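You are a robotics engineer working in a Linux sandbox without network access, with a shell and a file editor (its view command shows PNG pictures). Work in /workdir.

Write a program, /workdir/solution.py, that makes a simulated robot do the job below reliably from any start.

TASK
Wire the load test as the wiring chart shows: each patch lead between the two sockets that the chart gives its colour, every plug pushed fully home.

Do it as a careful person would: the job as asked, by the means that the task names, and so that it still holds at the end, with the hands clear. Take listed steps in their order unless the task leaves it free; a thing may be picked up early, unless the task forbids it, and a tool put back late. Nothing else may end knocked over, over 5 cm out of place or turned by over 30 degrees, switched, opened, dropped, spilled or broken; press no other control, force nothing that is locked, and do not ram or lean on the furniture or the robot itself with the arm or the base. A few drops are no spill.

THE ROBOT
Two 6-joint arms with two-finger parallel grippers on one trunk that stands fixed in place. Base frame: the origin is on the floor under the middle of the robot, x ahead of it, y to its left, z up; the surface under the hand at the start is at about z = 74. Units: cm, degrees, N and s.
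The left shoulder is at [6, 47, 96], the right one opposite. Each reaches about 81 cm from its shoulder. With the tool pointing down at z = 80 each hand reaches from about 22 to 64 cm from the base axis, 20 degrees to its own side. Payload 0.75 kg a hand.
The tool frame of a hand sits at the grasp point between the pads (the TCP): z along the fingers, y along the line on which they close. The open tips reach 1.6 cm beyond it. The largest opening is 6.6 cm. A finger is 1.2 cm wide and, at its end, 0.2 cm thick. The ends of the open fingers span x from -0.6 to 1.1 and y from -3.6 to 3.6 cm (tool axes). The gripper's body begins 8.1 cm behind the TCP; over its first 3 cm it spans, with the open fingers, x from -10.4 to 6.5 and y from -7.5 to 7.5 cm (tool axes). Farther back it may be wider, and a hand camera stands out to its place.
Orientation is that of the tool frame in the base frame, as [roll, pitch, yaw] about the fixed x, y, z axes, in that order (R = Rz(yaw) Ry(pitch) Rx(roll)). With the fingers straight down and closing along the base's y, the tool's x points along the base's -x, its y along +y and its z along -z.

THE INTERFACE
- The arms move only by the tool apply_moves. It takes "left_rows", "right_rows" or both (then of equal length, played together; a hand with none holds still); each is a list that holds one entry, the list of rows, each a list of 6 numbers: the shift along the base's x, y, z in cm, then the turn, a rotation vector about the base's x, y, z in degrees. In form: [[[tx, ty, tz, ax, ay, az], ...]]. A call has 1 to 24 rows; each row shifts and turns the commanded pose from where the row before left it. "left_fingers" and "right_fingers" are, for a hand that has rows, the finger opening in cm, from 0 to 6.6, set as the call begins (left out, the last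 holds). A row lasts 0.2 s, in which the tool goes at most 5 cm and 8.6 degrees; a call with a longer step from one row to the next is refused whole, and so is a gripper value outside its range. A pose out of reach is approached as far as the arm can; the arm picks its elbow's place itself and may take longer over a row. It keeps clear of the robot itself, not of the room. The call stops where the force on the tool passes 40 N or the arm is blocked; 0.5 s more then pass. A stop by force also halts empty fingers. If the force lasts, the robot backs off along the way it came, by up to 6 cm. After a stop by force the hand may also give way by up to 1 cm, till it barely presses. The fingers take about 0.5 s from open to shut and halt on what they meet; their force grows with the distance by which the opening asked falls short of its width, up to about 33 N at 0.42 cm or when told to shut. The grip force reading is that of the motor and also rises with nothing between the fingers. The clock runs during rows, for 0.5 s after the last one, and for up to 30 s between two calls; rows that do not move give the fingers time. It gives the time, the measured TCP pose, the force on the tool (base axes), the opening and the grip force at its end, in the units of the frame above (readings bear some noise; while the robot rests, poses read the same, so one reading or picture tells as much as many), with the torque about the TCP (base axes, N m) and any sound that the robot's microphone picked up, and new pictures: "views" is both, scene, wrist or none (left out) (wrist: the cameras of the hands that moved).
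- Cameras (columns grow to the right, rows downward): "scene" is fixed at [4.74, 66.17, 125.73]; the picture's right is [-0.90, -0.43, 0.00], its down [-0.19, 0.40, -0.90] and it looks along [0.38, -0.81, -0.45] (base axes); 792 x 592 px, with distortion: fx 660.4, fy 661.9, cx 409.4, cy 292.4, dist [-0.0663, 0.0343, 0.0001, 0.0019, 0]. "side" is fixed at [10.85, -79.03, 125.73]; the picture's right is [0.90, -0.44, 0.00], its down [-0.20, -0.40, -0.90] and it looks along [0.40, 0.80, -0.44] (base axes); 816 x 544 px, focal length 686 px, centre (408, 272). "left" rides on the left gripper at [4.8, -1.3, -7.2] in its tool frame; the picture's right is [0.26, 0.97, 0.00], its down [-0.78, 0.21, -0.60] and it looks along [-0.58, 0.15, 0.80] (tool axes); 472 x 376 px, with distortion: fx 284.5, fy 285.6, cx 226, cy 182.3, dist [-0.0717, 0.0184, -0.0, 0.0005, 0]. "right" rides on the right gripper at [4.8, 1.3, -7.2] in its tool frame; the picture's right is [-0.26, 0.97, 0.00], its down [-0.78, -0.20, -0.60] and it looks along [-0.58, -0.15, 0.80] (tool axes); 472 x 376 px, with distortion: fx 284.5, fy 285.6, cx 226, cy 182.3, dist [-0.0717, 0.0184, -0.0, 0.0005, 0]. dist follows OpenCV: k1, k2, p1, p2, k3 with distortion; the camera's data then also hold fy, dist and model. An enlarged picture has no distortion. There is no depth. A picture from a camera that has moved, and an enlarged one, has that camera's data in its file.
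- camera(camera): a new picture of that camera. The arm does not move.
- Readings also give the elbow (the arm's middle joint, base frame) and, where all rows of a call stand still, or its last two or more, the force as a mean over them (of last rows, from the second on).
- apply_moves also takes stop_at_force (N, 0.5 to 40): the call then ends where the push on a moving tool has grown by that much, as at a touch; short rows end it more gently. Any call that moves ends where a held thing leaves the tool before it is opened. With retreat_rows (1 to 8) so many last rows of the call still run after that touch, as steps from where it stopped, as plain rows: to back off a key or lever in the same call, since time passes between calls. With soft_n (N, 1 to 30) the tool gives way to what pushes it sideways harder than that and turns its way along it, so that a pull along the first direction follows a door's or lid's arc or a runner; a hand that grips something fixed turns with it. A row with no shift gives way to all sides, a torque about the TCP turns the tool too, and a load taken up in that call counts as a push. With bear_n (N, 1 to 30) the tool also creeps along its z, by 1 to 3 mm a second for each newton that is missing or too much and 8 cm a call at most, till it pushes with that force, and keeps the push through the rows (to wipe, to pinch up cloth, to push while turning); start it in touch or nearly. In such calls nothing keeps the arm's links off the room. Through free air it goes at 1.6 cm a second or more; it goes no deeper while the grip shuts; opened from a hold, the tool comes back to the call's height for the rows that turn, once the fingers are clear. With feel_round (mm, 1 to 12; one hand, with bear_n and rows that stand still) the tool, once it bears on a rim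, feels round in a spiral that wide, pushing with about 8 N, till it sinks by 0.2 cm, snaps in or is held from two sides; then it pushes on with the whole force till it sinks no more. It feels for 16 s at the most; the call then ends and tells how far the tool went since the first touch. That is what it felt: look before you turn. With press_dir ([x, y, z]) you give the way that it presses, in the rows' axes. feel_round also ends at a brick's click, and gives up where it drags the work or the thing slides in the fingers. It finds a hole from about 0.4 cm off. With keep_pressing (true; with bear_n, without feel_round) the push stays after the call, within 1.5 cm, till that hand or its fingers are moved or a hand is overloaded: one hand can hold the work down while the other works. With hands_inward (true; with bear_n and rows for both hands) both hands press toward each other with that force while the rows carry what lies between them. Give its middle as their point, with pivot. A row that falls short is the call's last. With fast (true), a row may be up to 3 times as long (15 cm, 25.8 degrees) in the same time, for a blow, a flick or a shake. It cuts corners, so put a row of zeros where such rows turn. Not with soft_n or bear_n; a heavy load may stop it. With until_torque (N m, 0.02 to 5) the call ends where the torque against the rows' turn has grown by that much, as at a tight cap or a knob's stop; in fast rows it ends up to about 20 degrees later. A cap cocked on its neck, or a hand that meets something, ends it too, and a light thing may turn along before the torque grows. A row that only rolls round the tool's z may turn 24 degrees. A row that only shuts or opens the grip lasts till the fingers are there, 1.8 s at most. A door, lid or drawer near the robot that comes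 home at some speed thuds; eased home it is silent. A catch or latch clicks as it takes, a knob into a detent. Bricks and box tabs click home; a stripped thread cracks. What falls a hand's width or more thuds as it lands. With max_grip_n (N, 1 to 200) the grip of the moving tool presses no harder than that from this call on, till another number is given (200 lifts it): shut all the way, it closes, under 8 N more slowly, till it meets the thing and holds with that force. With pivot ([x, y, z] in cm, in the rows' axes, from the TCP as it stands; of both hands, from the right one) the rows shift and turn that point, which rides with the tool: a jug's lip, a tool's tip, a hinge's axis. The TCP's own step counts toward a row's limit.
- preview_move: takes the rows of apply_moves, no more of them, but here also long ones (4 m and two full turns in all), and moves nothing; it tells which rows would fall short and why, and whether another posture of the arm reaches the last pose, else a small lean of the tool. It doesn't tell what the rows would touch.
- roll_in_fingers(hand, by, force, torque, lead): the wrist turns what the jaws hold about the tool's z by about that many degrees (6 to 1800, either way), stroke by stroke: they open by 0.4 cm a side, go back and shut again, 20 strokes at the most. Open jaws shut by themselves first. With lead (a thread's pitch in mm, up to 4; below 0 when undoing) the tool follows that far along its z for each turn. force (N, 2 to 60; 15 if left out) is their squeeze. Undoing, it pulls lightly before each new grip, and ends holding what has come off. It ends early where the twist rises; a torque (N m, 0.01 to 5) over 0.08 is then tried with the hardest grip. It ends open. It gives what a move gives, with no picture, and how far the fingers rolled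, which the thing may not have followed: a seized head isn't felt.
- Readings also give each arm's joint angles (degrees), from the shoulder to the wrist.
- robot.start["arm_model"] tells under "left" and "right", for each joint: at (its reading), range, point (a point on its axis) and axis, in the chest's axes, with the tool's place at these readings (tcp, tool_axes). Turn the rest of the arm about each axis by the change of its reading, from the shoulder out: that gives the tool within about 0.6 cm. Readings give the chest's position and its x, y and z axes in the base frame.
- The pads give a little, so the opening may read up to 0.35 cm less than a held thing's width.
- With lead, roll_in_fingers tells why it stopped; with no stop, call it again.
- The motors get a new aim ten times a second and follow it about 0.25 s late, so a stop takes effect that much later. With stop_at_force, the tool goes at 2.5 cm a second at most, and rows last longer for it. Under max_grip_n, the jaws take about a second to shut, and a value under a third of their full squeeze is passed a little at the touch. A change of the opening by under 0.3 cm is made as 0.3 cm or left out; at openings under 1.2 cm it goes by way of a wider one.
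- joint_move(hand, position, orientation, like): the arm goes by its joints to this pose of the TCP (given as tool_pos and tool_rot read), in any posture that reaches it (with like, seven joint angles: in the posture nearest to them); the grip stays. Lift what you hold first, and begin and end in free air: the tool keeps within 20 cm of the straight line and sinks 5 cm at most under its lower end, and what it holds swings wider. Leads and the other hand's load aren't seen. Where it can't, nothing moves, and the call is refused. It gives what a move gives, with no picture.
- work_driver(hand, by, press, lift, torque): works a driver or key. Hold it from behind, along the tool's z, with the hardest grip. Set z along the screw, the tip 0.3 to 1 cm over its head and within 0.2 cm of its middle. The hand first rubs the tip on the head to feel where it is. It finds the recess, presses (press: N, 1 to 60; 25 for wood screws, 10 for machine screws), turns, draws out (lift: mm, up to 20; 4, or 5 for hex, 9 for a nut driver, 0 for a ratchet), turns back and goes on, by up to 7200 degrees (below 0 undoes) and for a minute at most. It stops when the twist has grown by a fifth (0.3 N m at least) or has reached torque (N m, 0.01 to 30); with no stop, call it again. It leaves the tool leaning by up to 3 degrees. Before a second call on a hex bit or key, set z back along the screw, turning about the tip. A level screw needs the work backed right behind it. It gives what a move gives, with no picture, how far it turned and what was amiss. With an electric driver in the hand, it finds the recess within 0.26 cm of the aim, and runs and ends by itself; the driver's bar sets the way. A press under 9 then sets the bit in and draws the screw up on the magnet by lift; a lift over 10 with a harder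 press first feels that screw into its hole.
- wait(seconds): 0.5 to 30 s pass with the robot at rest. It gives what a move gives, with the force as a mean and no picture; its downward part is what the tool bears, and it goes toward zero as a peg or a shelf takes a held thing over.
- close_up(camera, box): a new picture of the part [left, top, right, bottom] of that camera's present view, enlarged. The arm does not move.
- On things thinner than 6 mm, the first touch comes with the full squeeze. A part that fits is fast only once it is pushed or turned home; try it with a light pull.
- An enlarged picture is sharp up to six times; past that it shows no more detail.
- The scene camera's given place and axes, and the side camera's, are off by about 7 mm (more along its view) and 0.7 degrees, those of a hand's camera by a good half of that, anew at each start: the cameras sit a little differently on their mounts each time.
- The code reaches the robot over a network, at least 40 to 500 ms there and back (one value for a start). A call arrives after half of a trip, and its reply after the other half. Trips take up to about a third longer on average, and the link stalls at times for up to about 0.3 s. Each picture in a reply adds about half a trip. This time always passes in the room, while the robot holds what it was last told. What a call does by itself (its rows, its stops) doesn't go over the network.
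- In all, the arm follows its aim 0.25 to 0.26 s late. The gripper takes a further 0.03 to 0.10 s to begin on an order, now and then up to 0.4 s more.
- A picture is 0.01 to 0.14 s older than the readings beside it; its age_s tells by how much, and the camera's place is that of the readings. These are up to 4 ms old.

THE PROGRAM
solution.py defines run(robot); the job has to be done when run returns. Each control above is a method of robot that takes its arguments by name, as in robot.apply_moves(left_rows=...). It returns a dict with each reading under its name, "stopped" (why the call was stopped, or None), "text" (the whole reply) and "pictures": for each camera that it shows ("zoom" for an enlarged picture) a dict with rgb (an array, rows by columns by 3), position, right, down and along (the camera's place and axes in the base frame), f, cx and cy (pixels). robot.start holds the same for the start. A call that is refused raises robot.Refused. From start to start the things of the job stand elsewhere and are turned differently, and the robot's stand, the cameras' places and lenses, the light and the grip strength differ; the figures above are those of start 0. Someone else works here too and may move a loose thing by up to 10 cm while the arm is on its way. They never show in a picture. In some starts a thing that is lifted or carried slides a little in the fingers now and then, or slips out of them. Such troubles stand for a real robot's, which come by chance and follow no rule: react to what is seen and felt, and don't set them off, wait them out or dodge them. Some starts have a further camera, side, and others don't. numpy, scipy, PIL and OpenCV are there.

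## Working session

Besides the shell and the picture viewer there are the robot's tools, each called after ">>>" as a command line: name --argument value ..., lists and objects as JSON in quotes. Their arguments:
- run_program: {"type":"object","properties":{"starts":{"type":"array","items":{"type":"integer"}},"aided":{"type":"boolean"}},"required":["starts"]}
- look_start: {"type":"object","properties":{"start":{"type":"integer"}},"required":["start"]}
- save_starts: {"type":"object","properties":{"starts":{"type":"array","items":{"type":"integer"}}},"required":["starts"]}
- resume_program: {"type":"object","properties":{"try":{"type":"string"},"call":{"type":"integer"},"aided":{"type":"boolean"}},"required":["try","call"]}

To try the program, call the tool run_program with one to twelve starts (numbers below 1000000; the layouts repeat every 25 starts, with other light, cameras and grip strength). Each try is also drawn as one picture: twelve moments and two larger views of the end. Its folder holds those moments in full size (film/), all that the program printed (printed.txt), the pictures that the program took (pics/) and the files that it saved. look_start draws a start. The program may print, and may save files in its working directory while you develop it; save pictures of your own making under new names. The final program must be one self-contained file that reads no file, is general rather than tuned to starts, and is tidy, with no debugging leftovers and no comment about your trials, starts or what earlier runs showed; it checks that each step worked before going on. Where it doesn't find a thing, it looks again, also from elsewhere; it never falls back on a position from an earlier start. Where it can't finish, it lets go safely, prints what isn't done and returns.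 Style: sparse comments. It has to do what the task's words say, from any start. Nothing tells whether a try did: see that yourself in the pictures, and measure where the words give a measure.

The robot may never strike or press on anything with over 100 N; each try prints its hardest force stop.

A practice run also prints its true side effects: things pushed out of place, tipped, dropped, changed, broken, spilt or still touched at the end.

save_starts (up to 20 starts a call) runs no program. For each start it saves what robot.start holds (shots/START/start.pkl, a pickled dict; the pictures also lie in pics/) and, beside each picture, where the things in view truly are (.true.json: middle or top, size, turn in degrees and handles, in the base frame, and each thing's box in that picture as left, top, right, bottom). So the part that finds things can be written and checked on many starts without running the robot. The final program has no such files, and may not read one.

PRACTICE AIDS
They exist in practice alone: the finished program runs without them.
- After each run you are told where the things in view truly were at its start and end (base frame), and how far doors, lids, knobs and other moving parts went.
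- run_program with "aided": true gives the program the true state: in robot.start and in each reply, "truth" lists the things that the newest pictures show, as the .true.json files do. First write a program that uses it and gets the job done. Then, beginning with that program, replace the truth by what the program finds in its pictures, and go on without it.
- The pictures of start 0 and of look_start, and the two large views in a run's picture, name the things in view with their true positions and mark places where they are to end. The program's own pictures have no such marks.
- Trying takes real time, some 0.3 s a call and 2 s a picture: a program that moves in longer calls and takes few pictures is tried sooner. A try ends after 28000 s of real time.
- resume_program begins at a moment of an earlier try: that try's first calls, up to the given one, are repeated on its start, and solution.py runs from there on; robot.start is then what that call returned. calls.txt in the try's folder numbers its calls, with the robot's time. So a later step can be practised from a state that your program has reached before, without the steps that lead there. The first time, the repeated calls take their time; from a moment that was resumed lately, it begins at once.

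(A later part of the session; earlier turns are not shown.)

>>> run_program --starts '[120,121,122,123,124,219,101,102,103]' --aided true

```text
start 120: the program ran to its end; ended at 708 s after 280 calls; force stops 0; side effects: none; picture: runs/024_start120/film.png
truly, at the start (base frame, cm): yellow patch lead middle [26.0, 31.0, 74.3]; yellow patch plug middle [37.2, 29.8, 74.6], turned -109.0 degrees; yellow patch plug middle [35.6, 25.2, 74.6], turned -109.0 degrees; red patch lead middle [35.0, 16.0, 74.3]; red patch plug middle [44.2, 22.4, 74.6], turned -67.0 degrees; red patch plug middle [46.0, 18.0, 74.6], turned -67.0 degrees; green patch lead middle [29.1, 4.6, 74.3]; green patch plug middle [38.2, 11.2, 74.6], turned -66.0 degrees; green patch plug middle [40.1, 6.8, 74.6], turned -66.0 degrees; black patch lead middle [37.4, -2.0, 74.3]; black patch plug middle [46.6, 4.3, 74.6], turned -68.0 degrees; black patch plug middle [48.4, -0.2, 74.6], turned -68.0 degrees; blue patch lead middle [30.8, -11.2, 74.3]; blue patch plug middle [41.5, -14.8, 74.6], turned -121.0 degrees; blue patch plug middle [39.0, -18.9, 74.6], turned -121.0 degrees; mains adapter box middle [39.1, -27.5, 76.0], turned -6.0 degrees
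truly, at the end (base frame, cm): yellow patch lead middle [41.3, 18.5, 76.5]; yellow patch plug middle [50.9, 26.8, 78.0], turned -90.0 degrees; yellow patch plug middle [50.9, 8.6, 78.0], turned -90.0 degrees; red patch lead middle [41.4, 23.1, 76.4]; red patch plug middle [50.9, 31.2, 78.0], turned -90.0 degrees; red patch plug middle [50.9, 19.7, 78.0], turned -91.0 degrees; green patch lead middle [40.3, -7.4, 76.1]; green patch plug middle [50.9, -4.6, 78.0], turned -90.0 degrees; green patch plug middle [50.9, -11.0, 78.0], turned -90.0 degrees; black patch lead middle [40.4, 10.0, 76.2]; black patch plug middle [50.9, 15.3, 78.0], turned -90.0 degrees; black patch plug middle [51.0, 4.2, 78.0], turned -90.0 degrees; blue patch lead middle [41.0, -8.3, 76.2]; blue patch plug middle [51.0, -0.2, 78.0], turned -90.0 degrees; blue patch plug middle [50.9, -15.4, 78.0], turned -90.0 degrees; shipping carton left bottom flap middle [29.1, -43.5, 74.8], turned to 0.0 degrees (shut 90.0, open 0.0)
truly, parts that move: shipping carton left bottom flap turns from 90 (shut) to 0 (open) degrees: 0 at the start, 0 to 0 on the way, 0 at the end
All leads are wired as the chart shows.
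{'blue': 2} {'blue': 1}

start 121: the program ran to its end; ended at 772 s after 295 calls; force stops 0; side effects: none; picture: runs/024_start121/film.png
truly, at the start (base frame, cm): yellow patch lead middle [30.5, 25.0, 74.3]; yellow patch plug middle [41.5, 23.5, 74.6], turned -110.0 degrees; yellow patch plug middle [39.9, 19.0, 74.6], turned -110.0 degrees; red patch lead middle [36.3, 10.7, 74.3]; red patch plug middle [47.4, 11.4, 74.6], turned -99.0 degrees; red patch plug middle [46.7, 6.7, 74.6], turned -99.0 degrees; green patch lead middle [28.4, 2.9, 74.3]; green patch plug middle [39.6, 2.1, 74.6], turned -107.0 degrees; green patch plug middle [38.2, -2.5, 74.6], turned -107.0 degrees; black patch lead middle [37.2, -12.8, 74.3]; black patch plug middle [46.1, -6.0, 74.6], turned -65.0 degrees; black patch plug middle [48.2, -10.3, 74.6], turned -65.0 degrees; blue patch lead middle [36.8, -29.4, 74.3]; blue patch plug middle [46.8, -24.3, 74.6], turned -75.0 degrees; blue patch plug middle [48.0, -29.0, 74.6], turned -75.0 degrees; burnt power module middle [34.0, 39.0, 74.9], turned -84.0 degrees
truly, at the end (base frame, cm): yellow patch lead middle [41.4, 8.7, 76.5]; yellow patch plug middle [50.9, 16.8, 78.0], turned -90.0 degrees; yellow patch plug middle [50.9, -1.4, 78.0], turned -91.0 degrees; red patch lead middle [41.2, 13.5, 76.2]; red patch plug middle [50.9, 21.2, 78.0], turned -90.0 degrees; red patch plug middle [50.9, 9.7, 78.0], turned -90.0 degrees; green patch lead middle [40.3, -17.8, 75.8]; green patch plug middle [50.9, -14.6, 78.0], turned -90.0 degrees; green patch plug middle [50.9, -21.0, 78.0], turned -89.0 degrees; black patch lead middle [40.4, 0.2, 76.3]; black patch plug middle [50.9, 5.3, 78.0], turned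 -90.0 degrees; black patch plug middle [50.9, -5.8, 78.0], turned -89.0 degrees; blue patch lead middle [40.7, -17.5, 76.4]; blue patch plug middle [50.9, -10.2, 78.0], turned -90.0 degrees; blue patch plug middle [50.9, -25.4, 78.0], turned -91.0 degrees; shipping carton left bottom flap middle [29.1, -53.5, 74.8], turned to 0.0 degrees (shut 90.0, open 0.0)
truly, parts that move: shipping carton left bottom flap turns from 90 (shut) to 0 (open) degrees: 0 at the start, 0 to 0 on the way, 0 at the end
All leads are wired as the chart shows.
{'black': 1, 'blue': 2} {'black': 1, 'blue': 2}

start 122: the program ran to its end; ended at 725 s after 269 calls; force stops 1, the hardest at 40 N; side effects: none; picture: runs/024_start122/film.png
truly, at the start (base frame, cm): yellow patch lead middle [27.1, 26.8, 74.3]; yellow patch plug middle [37.3, 22.0, 74.6], turned -128.0 degrees; yellow patch plug middle [34.3, 18.3, 74.6], turned -128.0 degrees; red patch lead middle [34.4, 14.0, 74.3]; red patch plug middle [45.6, 14.0, 74.6], turned -103.0 degrees; red patch plug middle [44.5, 9.3, 74.6], turned -103.0 degrees; green patch lead middle [31.5, 4.5, 74.3]; green patch plug middle [42.2, 1.1, 74.6], turned -120.0 degrees; green patch plug middle [39.8, -3.1, 74.6], turned -120.0 degrees; black patch lead middle [31.3, -12.2, 74.3]; black patch plug middle [41.6, -7.7, 74.6], turned -79.0 degrees; black patch plug middle [42.5, -12.4, 74.6], turned -79.0 degrees; blue patch lead middle [27.9, -23.8, 74.3]; blue patch plug middle [39.1, -23.2, 74.6], turned -99.0 degrees; blue patch plug middle [38.3, -27.9, 74.6], turned -99.0 degrees; mains adapter box middle [39.1, -37.5, 76.0], turned -6.0 degrees
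truly, at the end (base frame, cm): yellow patch lead middle [41.2, 7.7, 76.5]; yellow patch plug middle [50.9, 16.8, 78.0], turned -90.0 degrees; yellow patch plug middle [50.9, -1.4, 78.0], turned -91.0 degrees; red patch lead middle [40.5, 15.4, 76.1]; red patch plug middle [50.9, 21.2, 78.0], turned -90.0 degrees; red patch plug middle [50.9, 9.7, 78.0], turned -90.0 degrees; green patch lead middle [40.3, -18.0, 76.2]; green patch plug middle [51.0, -14.6, 78.0], turned -90.0 degrees; green patch plug middle [50.9, -21.0, 78.0], turned -90.0 degrees; black patch lead middle [40.4, -0.1, 76.3]; black patch plug middle [51.0, 5.3, 78.0], turned -90.0 degrees; black patch plug middle [50.9, -5.8, 78.0], turned -90.0 degrees; blue patch lead middle [40.7, -17.7, 76.5]; blue patch plug middle [51.0, -10.2, 78.0], turned -90.0 degrees; blue patch plug middle [50.9, -25.4, 78.0], turned -90.0 degrees; long thumb nut middle [34.1, 50.6, 79.6], turned -90.0 degrees
truly, parts that move: shipping carton left bottom flap turns from 90 (shut) to 0 (open) degrees: 0 at the start, 0 to 0 on the way, 0 at the end
All leads are wired as the chart shows.
{'blue': 1} {'blue': 1}

start 123: the program ran to its end; ended at 1107 s after 445 calls; force stops 1, the hardest at 40 N; side effects: none; picture: runs/024_start123/film.png
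truly, at the start (base frame, cm): yellow patch lead middle [34.0, 19.7, 74.3]; yellow patch plug middle [44.2, 24.2, 74.6], turned -77.0 degrees; yellow patch plug middle [45.1, 19.5, 74.6], turned -86.0 degrees; red patch lead middle [27.6, 9.7, 74.3]; red patch plug middle [37.8, 11.0, 74.6], turned -96.0 degrees; red patch plug middle [39.0, 6.9, 74.6], turned -99.0 degrees; green patch lead middle [32.8, -0.9, 74.3]; green patch plug middle [43.7, 1.5, 74.6], turned -90.0 degrees; green patch plug middle [43.7, -3.3, 74.6], turned -90.0 degrees; black patch lead middle [27.5, -12.0, 74.3]; black patch plug middle [38.4, -9.5, 74.6], turned -90.0 degrees; black patch plug middle [38.4, -14.3, 74.6], turned -90.0 degrees; blue patch lead middle [38.7, -15.8, 74.2]; blue patch plug middle [48.7, -10.6, 74.6], turned -98.0 degrees; blue patch plug middle [48.1, -15.3, 74.6], turned -98.0 degrees; burnt power module middle [34.1, 39.0, 74.9], turned -84.0 degrees
truly, at the end (base frame, cm): yellow patch lead middle [49.1, 11.6, 77.8]; yellow patch plug middle [51.0, 16.8, 78.0], turned -90.0 degrees; yellow patch plug middle [50.9, -1.4, 78.0], turned -91.0 degrees; red patch lead middle [40.4, 15.2, 76.3]; red patch plug middle [50.7, 21.2, 78.0], turned -90.0 degrees; red patch plug middle [50.9, 9.7, 78.0], turned -90.0 degrees; green patch lead middle [40.4, -16.1, 76.2]; green patch plug middle [50.9, -14.6, 78.0], turned -89.0 degrees; green patch plug middle [50.9, -21.0, 78.0], turned -90.0 degrees; black patch lead middle [40.5, 0.0, 76.2]; black patch plug middle [50.9, 5.3, 78.0], turned -90.0 degrees; black patch plug middle [50.9, -5.8, 78.0], turned -90.0 degrees; blue patch lead middle [41.3, -19.4, 76.4]; blue patch plug middle [50.9, -10.2, 78.0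], turned -90.0 degrees; blue patch plug middle [50.9, -25.4, 78.0], turned -90.0 degrees; long thumb nut middle [34.1, 50.6, 79.6], turned -90.0 degrees
truly, parts that move: shipping carton left bottom flap turns from 90 (shut) to 0 (open) degrees: 0 at the start, 0 to 0 on the way, 0 at the end
All leads are wired as the chart shows.
{'green': 1, 0: 2, 'blue': 2, 2: 1, 7: 1, 1: 2} {'green': 1, 'blue': 2}

start 124: the program ran to its end; ended at 806 s after 285 calls; force stops 1, the hardest at 46 N; side effects: none; picture: runs/024_start124/film.png
truly, at the start (base frame, cm): yellow patch lead middle [28.2, 24.7, 74.3]; yellow patch plug middle [38.6, 28.7, 74.6], turned -82.0 degrees; yellow patch plug middle [39.3, 24.0, 74.6], turned -82.0 degrees; red patch lead middle [27.9, 15.8, 74.3]; red patch plug middle [38.2, 19.8, 74.6], turned -81.0 degrees; red patch plug middle [39.0, 15.1, 74.6], turned -81.0 degrees; green patch lead middle [33.6, 3.4, 74.3]; green patch plug middle [41.9, 9.6, 74.6], turned -53.0 degrees; green patch plug middle [44.8, 5.7, 74.6], turned -53.0 degrees; black patch lead middle [28.0, -3.0, 74.3]; black patch plug middle [38.9, -0.2, 74.6], turned -88.0 degrees; black patch plug middle [39.0, -5.0, 74.6], turned -88.0 degrees; blue patch lead middle [36.1, -8.8, 74.2]; blue patch plug middle [46.6, -4.5, 74.6], turned -84.0 degrees; blue patch plug middle [47.1, -9.2, 74.6], turned -84.0 degrees; mains adapter box middle [39.1, -27.5, 76.0], turned -6.0 degrees
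truly, at the end (base frame, cm): yellow patch lead middle [41.2, 17.8, 76.6]; yellow patch plug middle [50.9, 26.8, 78.0], turned -90.0 degrees; yellow patch plug middle [50.9, 8.6, 78.0], turned -90.0 degrees; red patch lead middle [43.5, 25.9, 81.7]; red patch plug middle [50.9, 31.2, 78.0], turned -90.0 degrees; red patch plug middle [50.9, 19.7, 78.0], turned -90.0 degrees; green patch lead middle [40.5, -6.0, 76.3]; green patch plug middle [50.9, -4.6, 78.0], turned -90.0 degrees; green patch plug middle [50.9, -11.0, 78.0], turned -90.0 degrees; black patch lead middle [40.5, 9.8, 76.1]; black patch plug middle [50.9, 15.3, 78.0], turned -90.0 degrees; black patch plug middle [50.9, 4.2, 78.0], turned -90.0 degrees; blue patch lead middle [40.9, -8.2, 76.1]; blue patch plug middle [50.9, -0.2, 78.0], turned -89.0 degrees; blue patch plug middle [51.0, -15.4, 78.0], turned -90.0 degrees; shipping carton left bottom flap middle [29.1, -43.5, 74.8], turned to 0.0 degrees (shut 90.0, open 0.0)
truly, parts that move: shipping carton left bottom flap turns from 90 (shut) to 0 (open) degrees: 0 at the start, 0 to 0 on the way, 0 at the end
All leads are wired as the chart shows.
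{'green': 1, 'yellow': 1} {'green': 1, 'yellow': 1}

start 219: the program ran to its end; ended at 1377 s after 548 calls; force stops 1, the hardest at 44 N; side effects: none; picture: runs/024_start219/film.png
truly, at the start (base frame, cm): yellow patch lead middle [30.6, 7.7, 74.6]; yellow patch plug middle [38.7, 15.1, 74.6], turned -62.0 degrees; yellow patch plug middle [41.7, 10.7, 74.6], turned -67.0 degrees; red patch lead middle [32.9, 6.2, 74.4]; red patch plug middle [44.2, 5.8, 74.6], turned -107.0 degrees; red patch plug middle [42.7, 1.2, 74.6], turned -104.0 degrees; green patch lead middle [34.3, -16.1, 74.3]; green patch plug middle [43.1, -11.9, 74.6], turned -57.0 degrees; green patch plug middle [45.7, -15.9, 74.6], turned -57.0 degrees; black patch lead middle [28.6, -20.7, 74.3]; black patch plug middle [39.8, -20.5, 74.6], turned -102.0 degrees; black patch plug middle [38.8, -25.2, 74.6], turned -102.0 degrees; blue patch lead middle [30.0, -35.8, 74.3]; blue patch plug middle [41.0, -33.9, 74.6], turned -93.0 degrees; blue patch plug middle [40.8, -38.7, 74.6], turned -93.0 degrees; mains adapter box middle [39.1, -47.5, 76.0], turned -6.0 degrees
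truly, at the end (base frame, cm): yellow patch lead middle [45.9, -4.7, 78.8]; yellow patch plug middle [50.9, 6.8, 78.0], turned 90.0 degrees; yellow patch plug middle [50.9, -11.4, 78.0], turned -90.0 degrees; red patch lead middle [44.0, 0.3, 78.3]; red patch plug middle [50.9, 11.2, 78.0], turned -90.0 degrees; red patch plug middle [50.9, -0.3, 78.0], turned -90.0 degrees; green patch lead middle [41.2, -24.6, 76.2]; green patch plug middle [50.9, -24.6, 78.0], turned -90.0 degrees; green patch plug middle [50.9, -31.0, 78.0], turned -90.0 degrees; black patch lead middle [40.5, -10.1, 76.0]; black patch plug middle [50.9, -4.7, 78.0], turned -90.0 degrees; black patch plug middle [50.9, -15.8, 78.0], turned -90.0 degrees; blue patch lead middle [40.8, -27.7, 76.3]; blue patch plug middle [50.9, -20.2, 78.0], turned -90.0 degrees; blue patch plug middle [50.9, -35.4, 78.0], turned -90.0 degrees; long thumb nut middle [34.1, 40.6, 79.6], turned -90.0 degrees
All leads are wired as the chart shows.
{'yellow': 13.3, 'black': 1, 1: 1} {'yellow': 2, 'black': 1}

start 101: the program ran to its end; ended at 800 s after 317 calls; force stops 0; side effects: none; picture: runs/024_start101/film.png
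truly, at the start (base frame, cm): yellow patch lead middle [28.3, 24.6, 74.3]; yellow patch plug middle [39.5, 25.5, 74.6], turned -98.0 degrees; yellow patch plug middle [38.8, 20.7, 74.6], turned -98.0 degrees; red patch lead middle [33.2, 8.8, 74.4]; red patch plug middle [41.9, 15.7, 74.6], turned -67.0 degrees; red patch plug middle [44.1, 11.4, 74.6], turned -63.0 degrees; green patch lead middle [30.1, 8.3, 74.5]; green patch plug middle [41.4, 6.3, 74.6], turned -111.0 degrees; green patch plug middle [38.3, 0.8, 74.6], turned -124.0 degrees; black patch lead middle [35.7, -6.7, 74.3]; black patch plug middle [46.7, -4.9, 74.6], turned -93.0 degrees; black patch plug middle [46.4, -9.6, 74.6], turned -93.0 degrees; blue patch lead middle [32.0, -24.7, 74.3]; blue patch plug middle [42.2, -20.0, 74.6], turned -78.0 degrees; blue patch plug middle [43.2, -24.7, 74.6], turned -78.0 degrees; mains adapter box middle [39.1, -32.5, 76.0], turned -6.0 degrees
truly, at the end (base frame, cm): yellow patch lead middle [41.4, 12.9, 75.9]; yellow patch plug middle [50.9, 21.8, 78.0], turned -90.0 degrees; yellow patch plug middle [50.9, 3.6, 78.0], turned -90.0 degrees; red patch lead middle [41.0, 18.4, 76.1]; red patch plug middle [50.9, 26.2, 78.0], turned -89.0 degrees; red patch plug middle [50.9, 14.7, 78.0], turned -90.0 degrees; green patch lead middle [40.4, -13.4, 76.2]; green patch plug middle [50.9, -9.6, 78.0], turned -90.0 degrees; green patch plug middle [50.9, -16.0, 78.0], turned -90.0 degrees; black patch lead middle [40.5, 4.7, 76.2]; black patch plug middle [50.9, 10.3, 78.0], turned -90.0 degrees; black patch plug middle [50.9, -0.8, 78.0], turned -90.0 degrees; blue patch lead middle [40.8, -12.7, 76.2]; blue patch plug middle [50.9, -5.2, 78.0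], turned -90.0 degrees; blue patch plug middle [50.9, -20.4, 78.0], turned -90.0 degrees; long thumb nut middle [34.1, 55.6, 79.6], turned -90.0 degrees
truly, parts that move: shipping carton left bottom flap turns from 90 (shut) to 0 (open) degrees: 0 at the start, 0 to 0 on the way, 0 at the end
All leads are wired as the chart shows.
{'green': 1.3, 'black': 1} {'black': 1}

start 102: the program ran to its end; ended at 726 s after 299 calls; force stops 0; side effects: none; picture: runs/024_start102/film.png
truly, at the start (base frame, cm): yellow patch lead middle [33.3, 24.7, 74.3]; yellow patch plug middle [43.7, 20.6, 74.6], turned -124.0 degrees; yellow patch plug middle [41.0, 16.6, 74.6], turned -124.0 degrees; red patch lead middle [35.8, 3.0, 74.3]; red patch plug middle [45.0, 9.4, 74.6], turned -68.0 degrees; red patch plug middle [46.8, 5.0, 74.6], turned -68.0 degrees; green patch lead middle [31.3, -5.3, 74.3]; green patch plug middle [41.5, -0.8, 74.6], turned -78.0 degrees; green patch plug middle [42.5, -5.5, 74.6], turned -78.0 degrees; black patch lead middle [36.0, -18.1, 74.3]; black patch plug middle [44.2, -10.6, 74.6], turned -63.0 degrees; black patch plug middle [46.6, -14.7, 74.6], turned -59.0 degrees; blue patch lead middle [32.3, -21.9, 74.4]; blue patch plug middle [43.3, -19.5, 74.6], turned -83.0 degrees; blue patch plug middle [43.2, -23.6, 74.6], turned -89.0 degrees; burnt power module middle [34.1, 39.0, 74.9], turned -84.0 degrees
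truly, at the end (base frame, cm): yellow patch lead middle [41.3, 8.7, 76.7]; yellow patch plug middle [50.9, 16.8, 78.0], turned -90.0 degrees; yellow patch plug middle [50.9, -1.4, 78.0], turned -91.0 degrees; red patch lead middle [41.2, 13.6, 76.3]; red patch plug middle [50.9, 21.2, 78.0], turned -90.0 degrees; red patch plug middle [50.9, 9.7, 78.0], turned -90.0 degrees; green patch lead middle [40.2, -17.9, 76.2]; green patch plug middle [50.9, -14.6, 78.0], turned -90.0 degrees; green patch plug middle [50.9, -21.0, 78.0], turned -90.0 degrees; black patch lead middle [40.4, -0.2, 76.3]; black patch plug middle [50.9, 5.3, 78.0], turned -90.0 degrees; black patch plug middle [50.9, -5.8, 78.0], turned -90.0 degrees; blue patch lead middle [40.7, -17.7, 76.5]; blue patch plug middle [50.9, -10.2, 78.0], turned -90.0 degrees; blue patch plug middle [50.9, -25.4, 78.0], turned -90.0 degrees; long thumb nut middle [34.1, 50.6, 79.6], turned -90.0 degrees
truly, parts that move: shipping carton left bottom flap turns from 90 (shut) to 0 (open) degrees: 0 at the start, 0 to 0 on the way, 0 at the end
All leads are wired as the chart shows.
{5: 1, 'blue': 2} {'blue': 2}

start 103: the program ran to its end; ended at 821 s after 307 calls; force stops 1, the hardest at 40 N; side effects: none; picture: runs/024_start103/film.png
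truly, at the start (base frame, cm): yellow patch lead middle [28.9, 30.0, 74.3]; yellow patch plug middle [39.4, 33.6, 74.6], turned -84.0 degrees; yellow patch plug middle [40.0, 28.9, 74.6], turned -84.0 degrees; red patch lead middle [28.5, 19.2, 74.3]; red patch plug middle [39.4, 21.6, 74.6], turned -90.0 degrees; red patch plug middle [39.4, 16.8, 74.6], turned -90.0 degrees; green patch lead middle [38.4, 4.1, 74.4]; green patch plug middle [46.3, 11.8, 74.6], turned -58.0 degrees; green patch plug middle [48.9, 7.8, 74.6], turned -58.0 degrees; black patch lead middle [27.1, 5.0, 74.3]; black patch plug middle [38.0, 2.2, 74.6], turned -117.0 degrees; black patch plug middle [35.8, -2.1, 74.6], turned -117.0 degrees; blue patch lead middle [33.5, -19.7, 74.3]; blue patch plug middle [42.7, -13.3, 74.6], turned -68.0 degrees; blue patch plug middle [44.5, -17.7, 74.6], turned -68.0 degrees; mains adapter box middle [39.1, -27.5, 76.0], turned -6.0 degrees
truly, at the end (base frame, cm): yellow patch lead middle [41.2, 17.5, 76.4]; yellow patch plug middle [50.9, 26.8, 78.0], turned -90.0 degrees; yellow patch plug middle [50.9, 8.6, 78.0], turned -90.0 degrees; red patch lead middle [40.5, 25.5, 76.1]; red patch plug middle [50.9, 31.2, 78.0], turned -90.0 degrees; red patch plug middle [50.9, 19.7, 78.0], turned -90.0 degrees; green patch lead middle [40.5, -7.9, 76.0]; green patch plug middle [50.9, -4.6, 78.0], turned -90.0 degrees; green patch plug middle [50.9, -11.0, 78.0], turned -90.0 degrees; black patch lead middle [40.4, 9.9, 76.2]; black patch plug middle [50.9, 15.3, 78.0], turned -90.0 degrees; black patch plug middle [50.9, 4.2, 78.0], turned -90.0 degrees; blue patch lead middle [40.8, -8.2, 76.2]; blue patch plug middle [50.9, -0.2, 78.0], turned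 -90.0 degrees; blue patch plug middle [50.9, -15.4, 78.0], turned -90.0 degrees; shipping carton left bottom flap middle [29.1, -43.5, 74.8], turned to 0.0 degrees (shut 90.0, open 0.0)
truly, parts that move: shipping carton left bottom flap turns from 90 (shut) to 0 (open) degrees: 0 at the start, 0 to 0 on the way, 0 at the end
All leads are wired as the chart shows.
{'yellow': 2, 'black': 0.3, 'blue': 1} {'yellow': 2, 'blue': 1}
```

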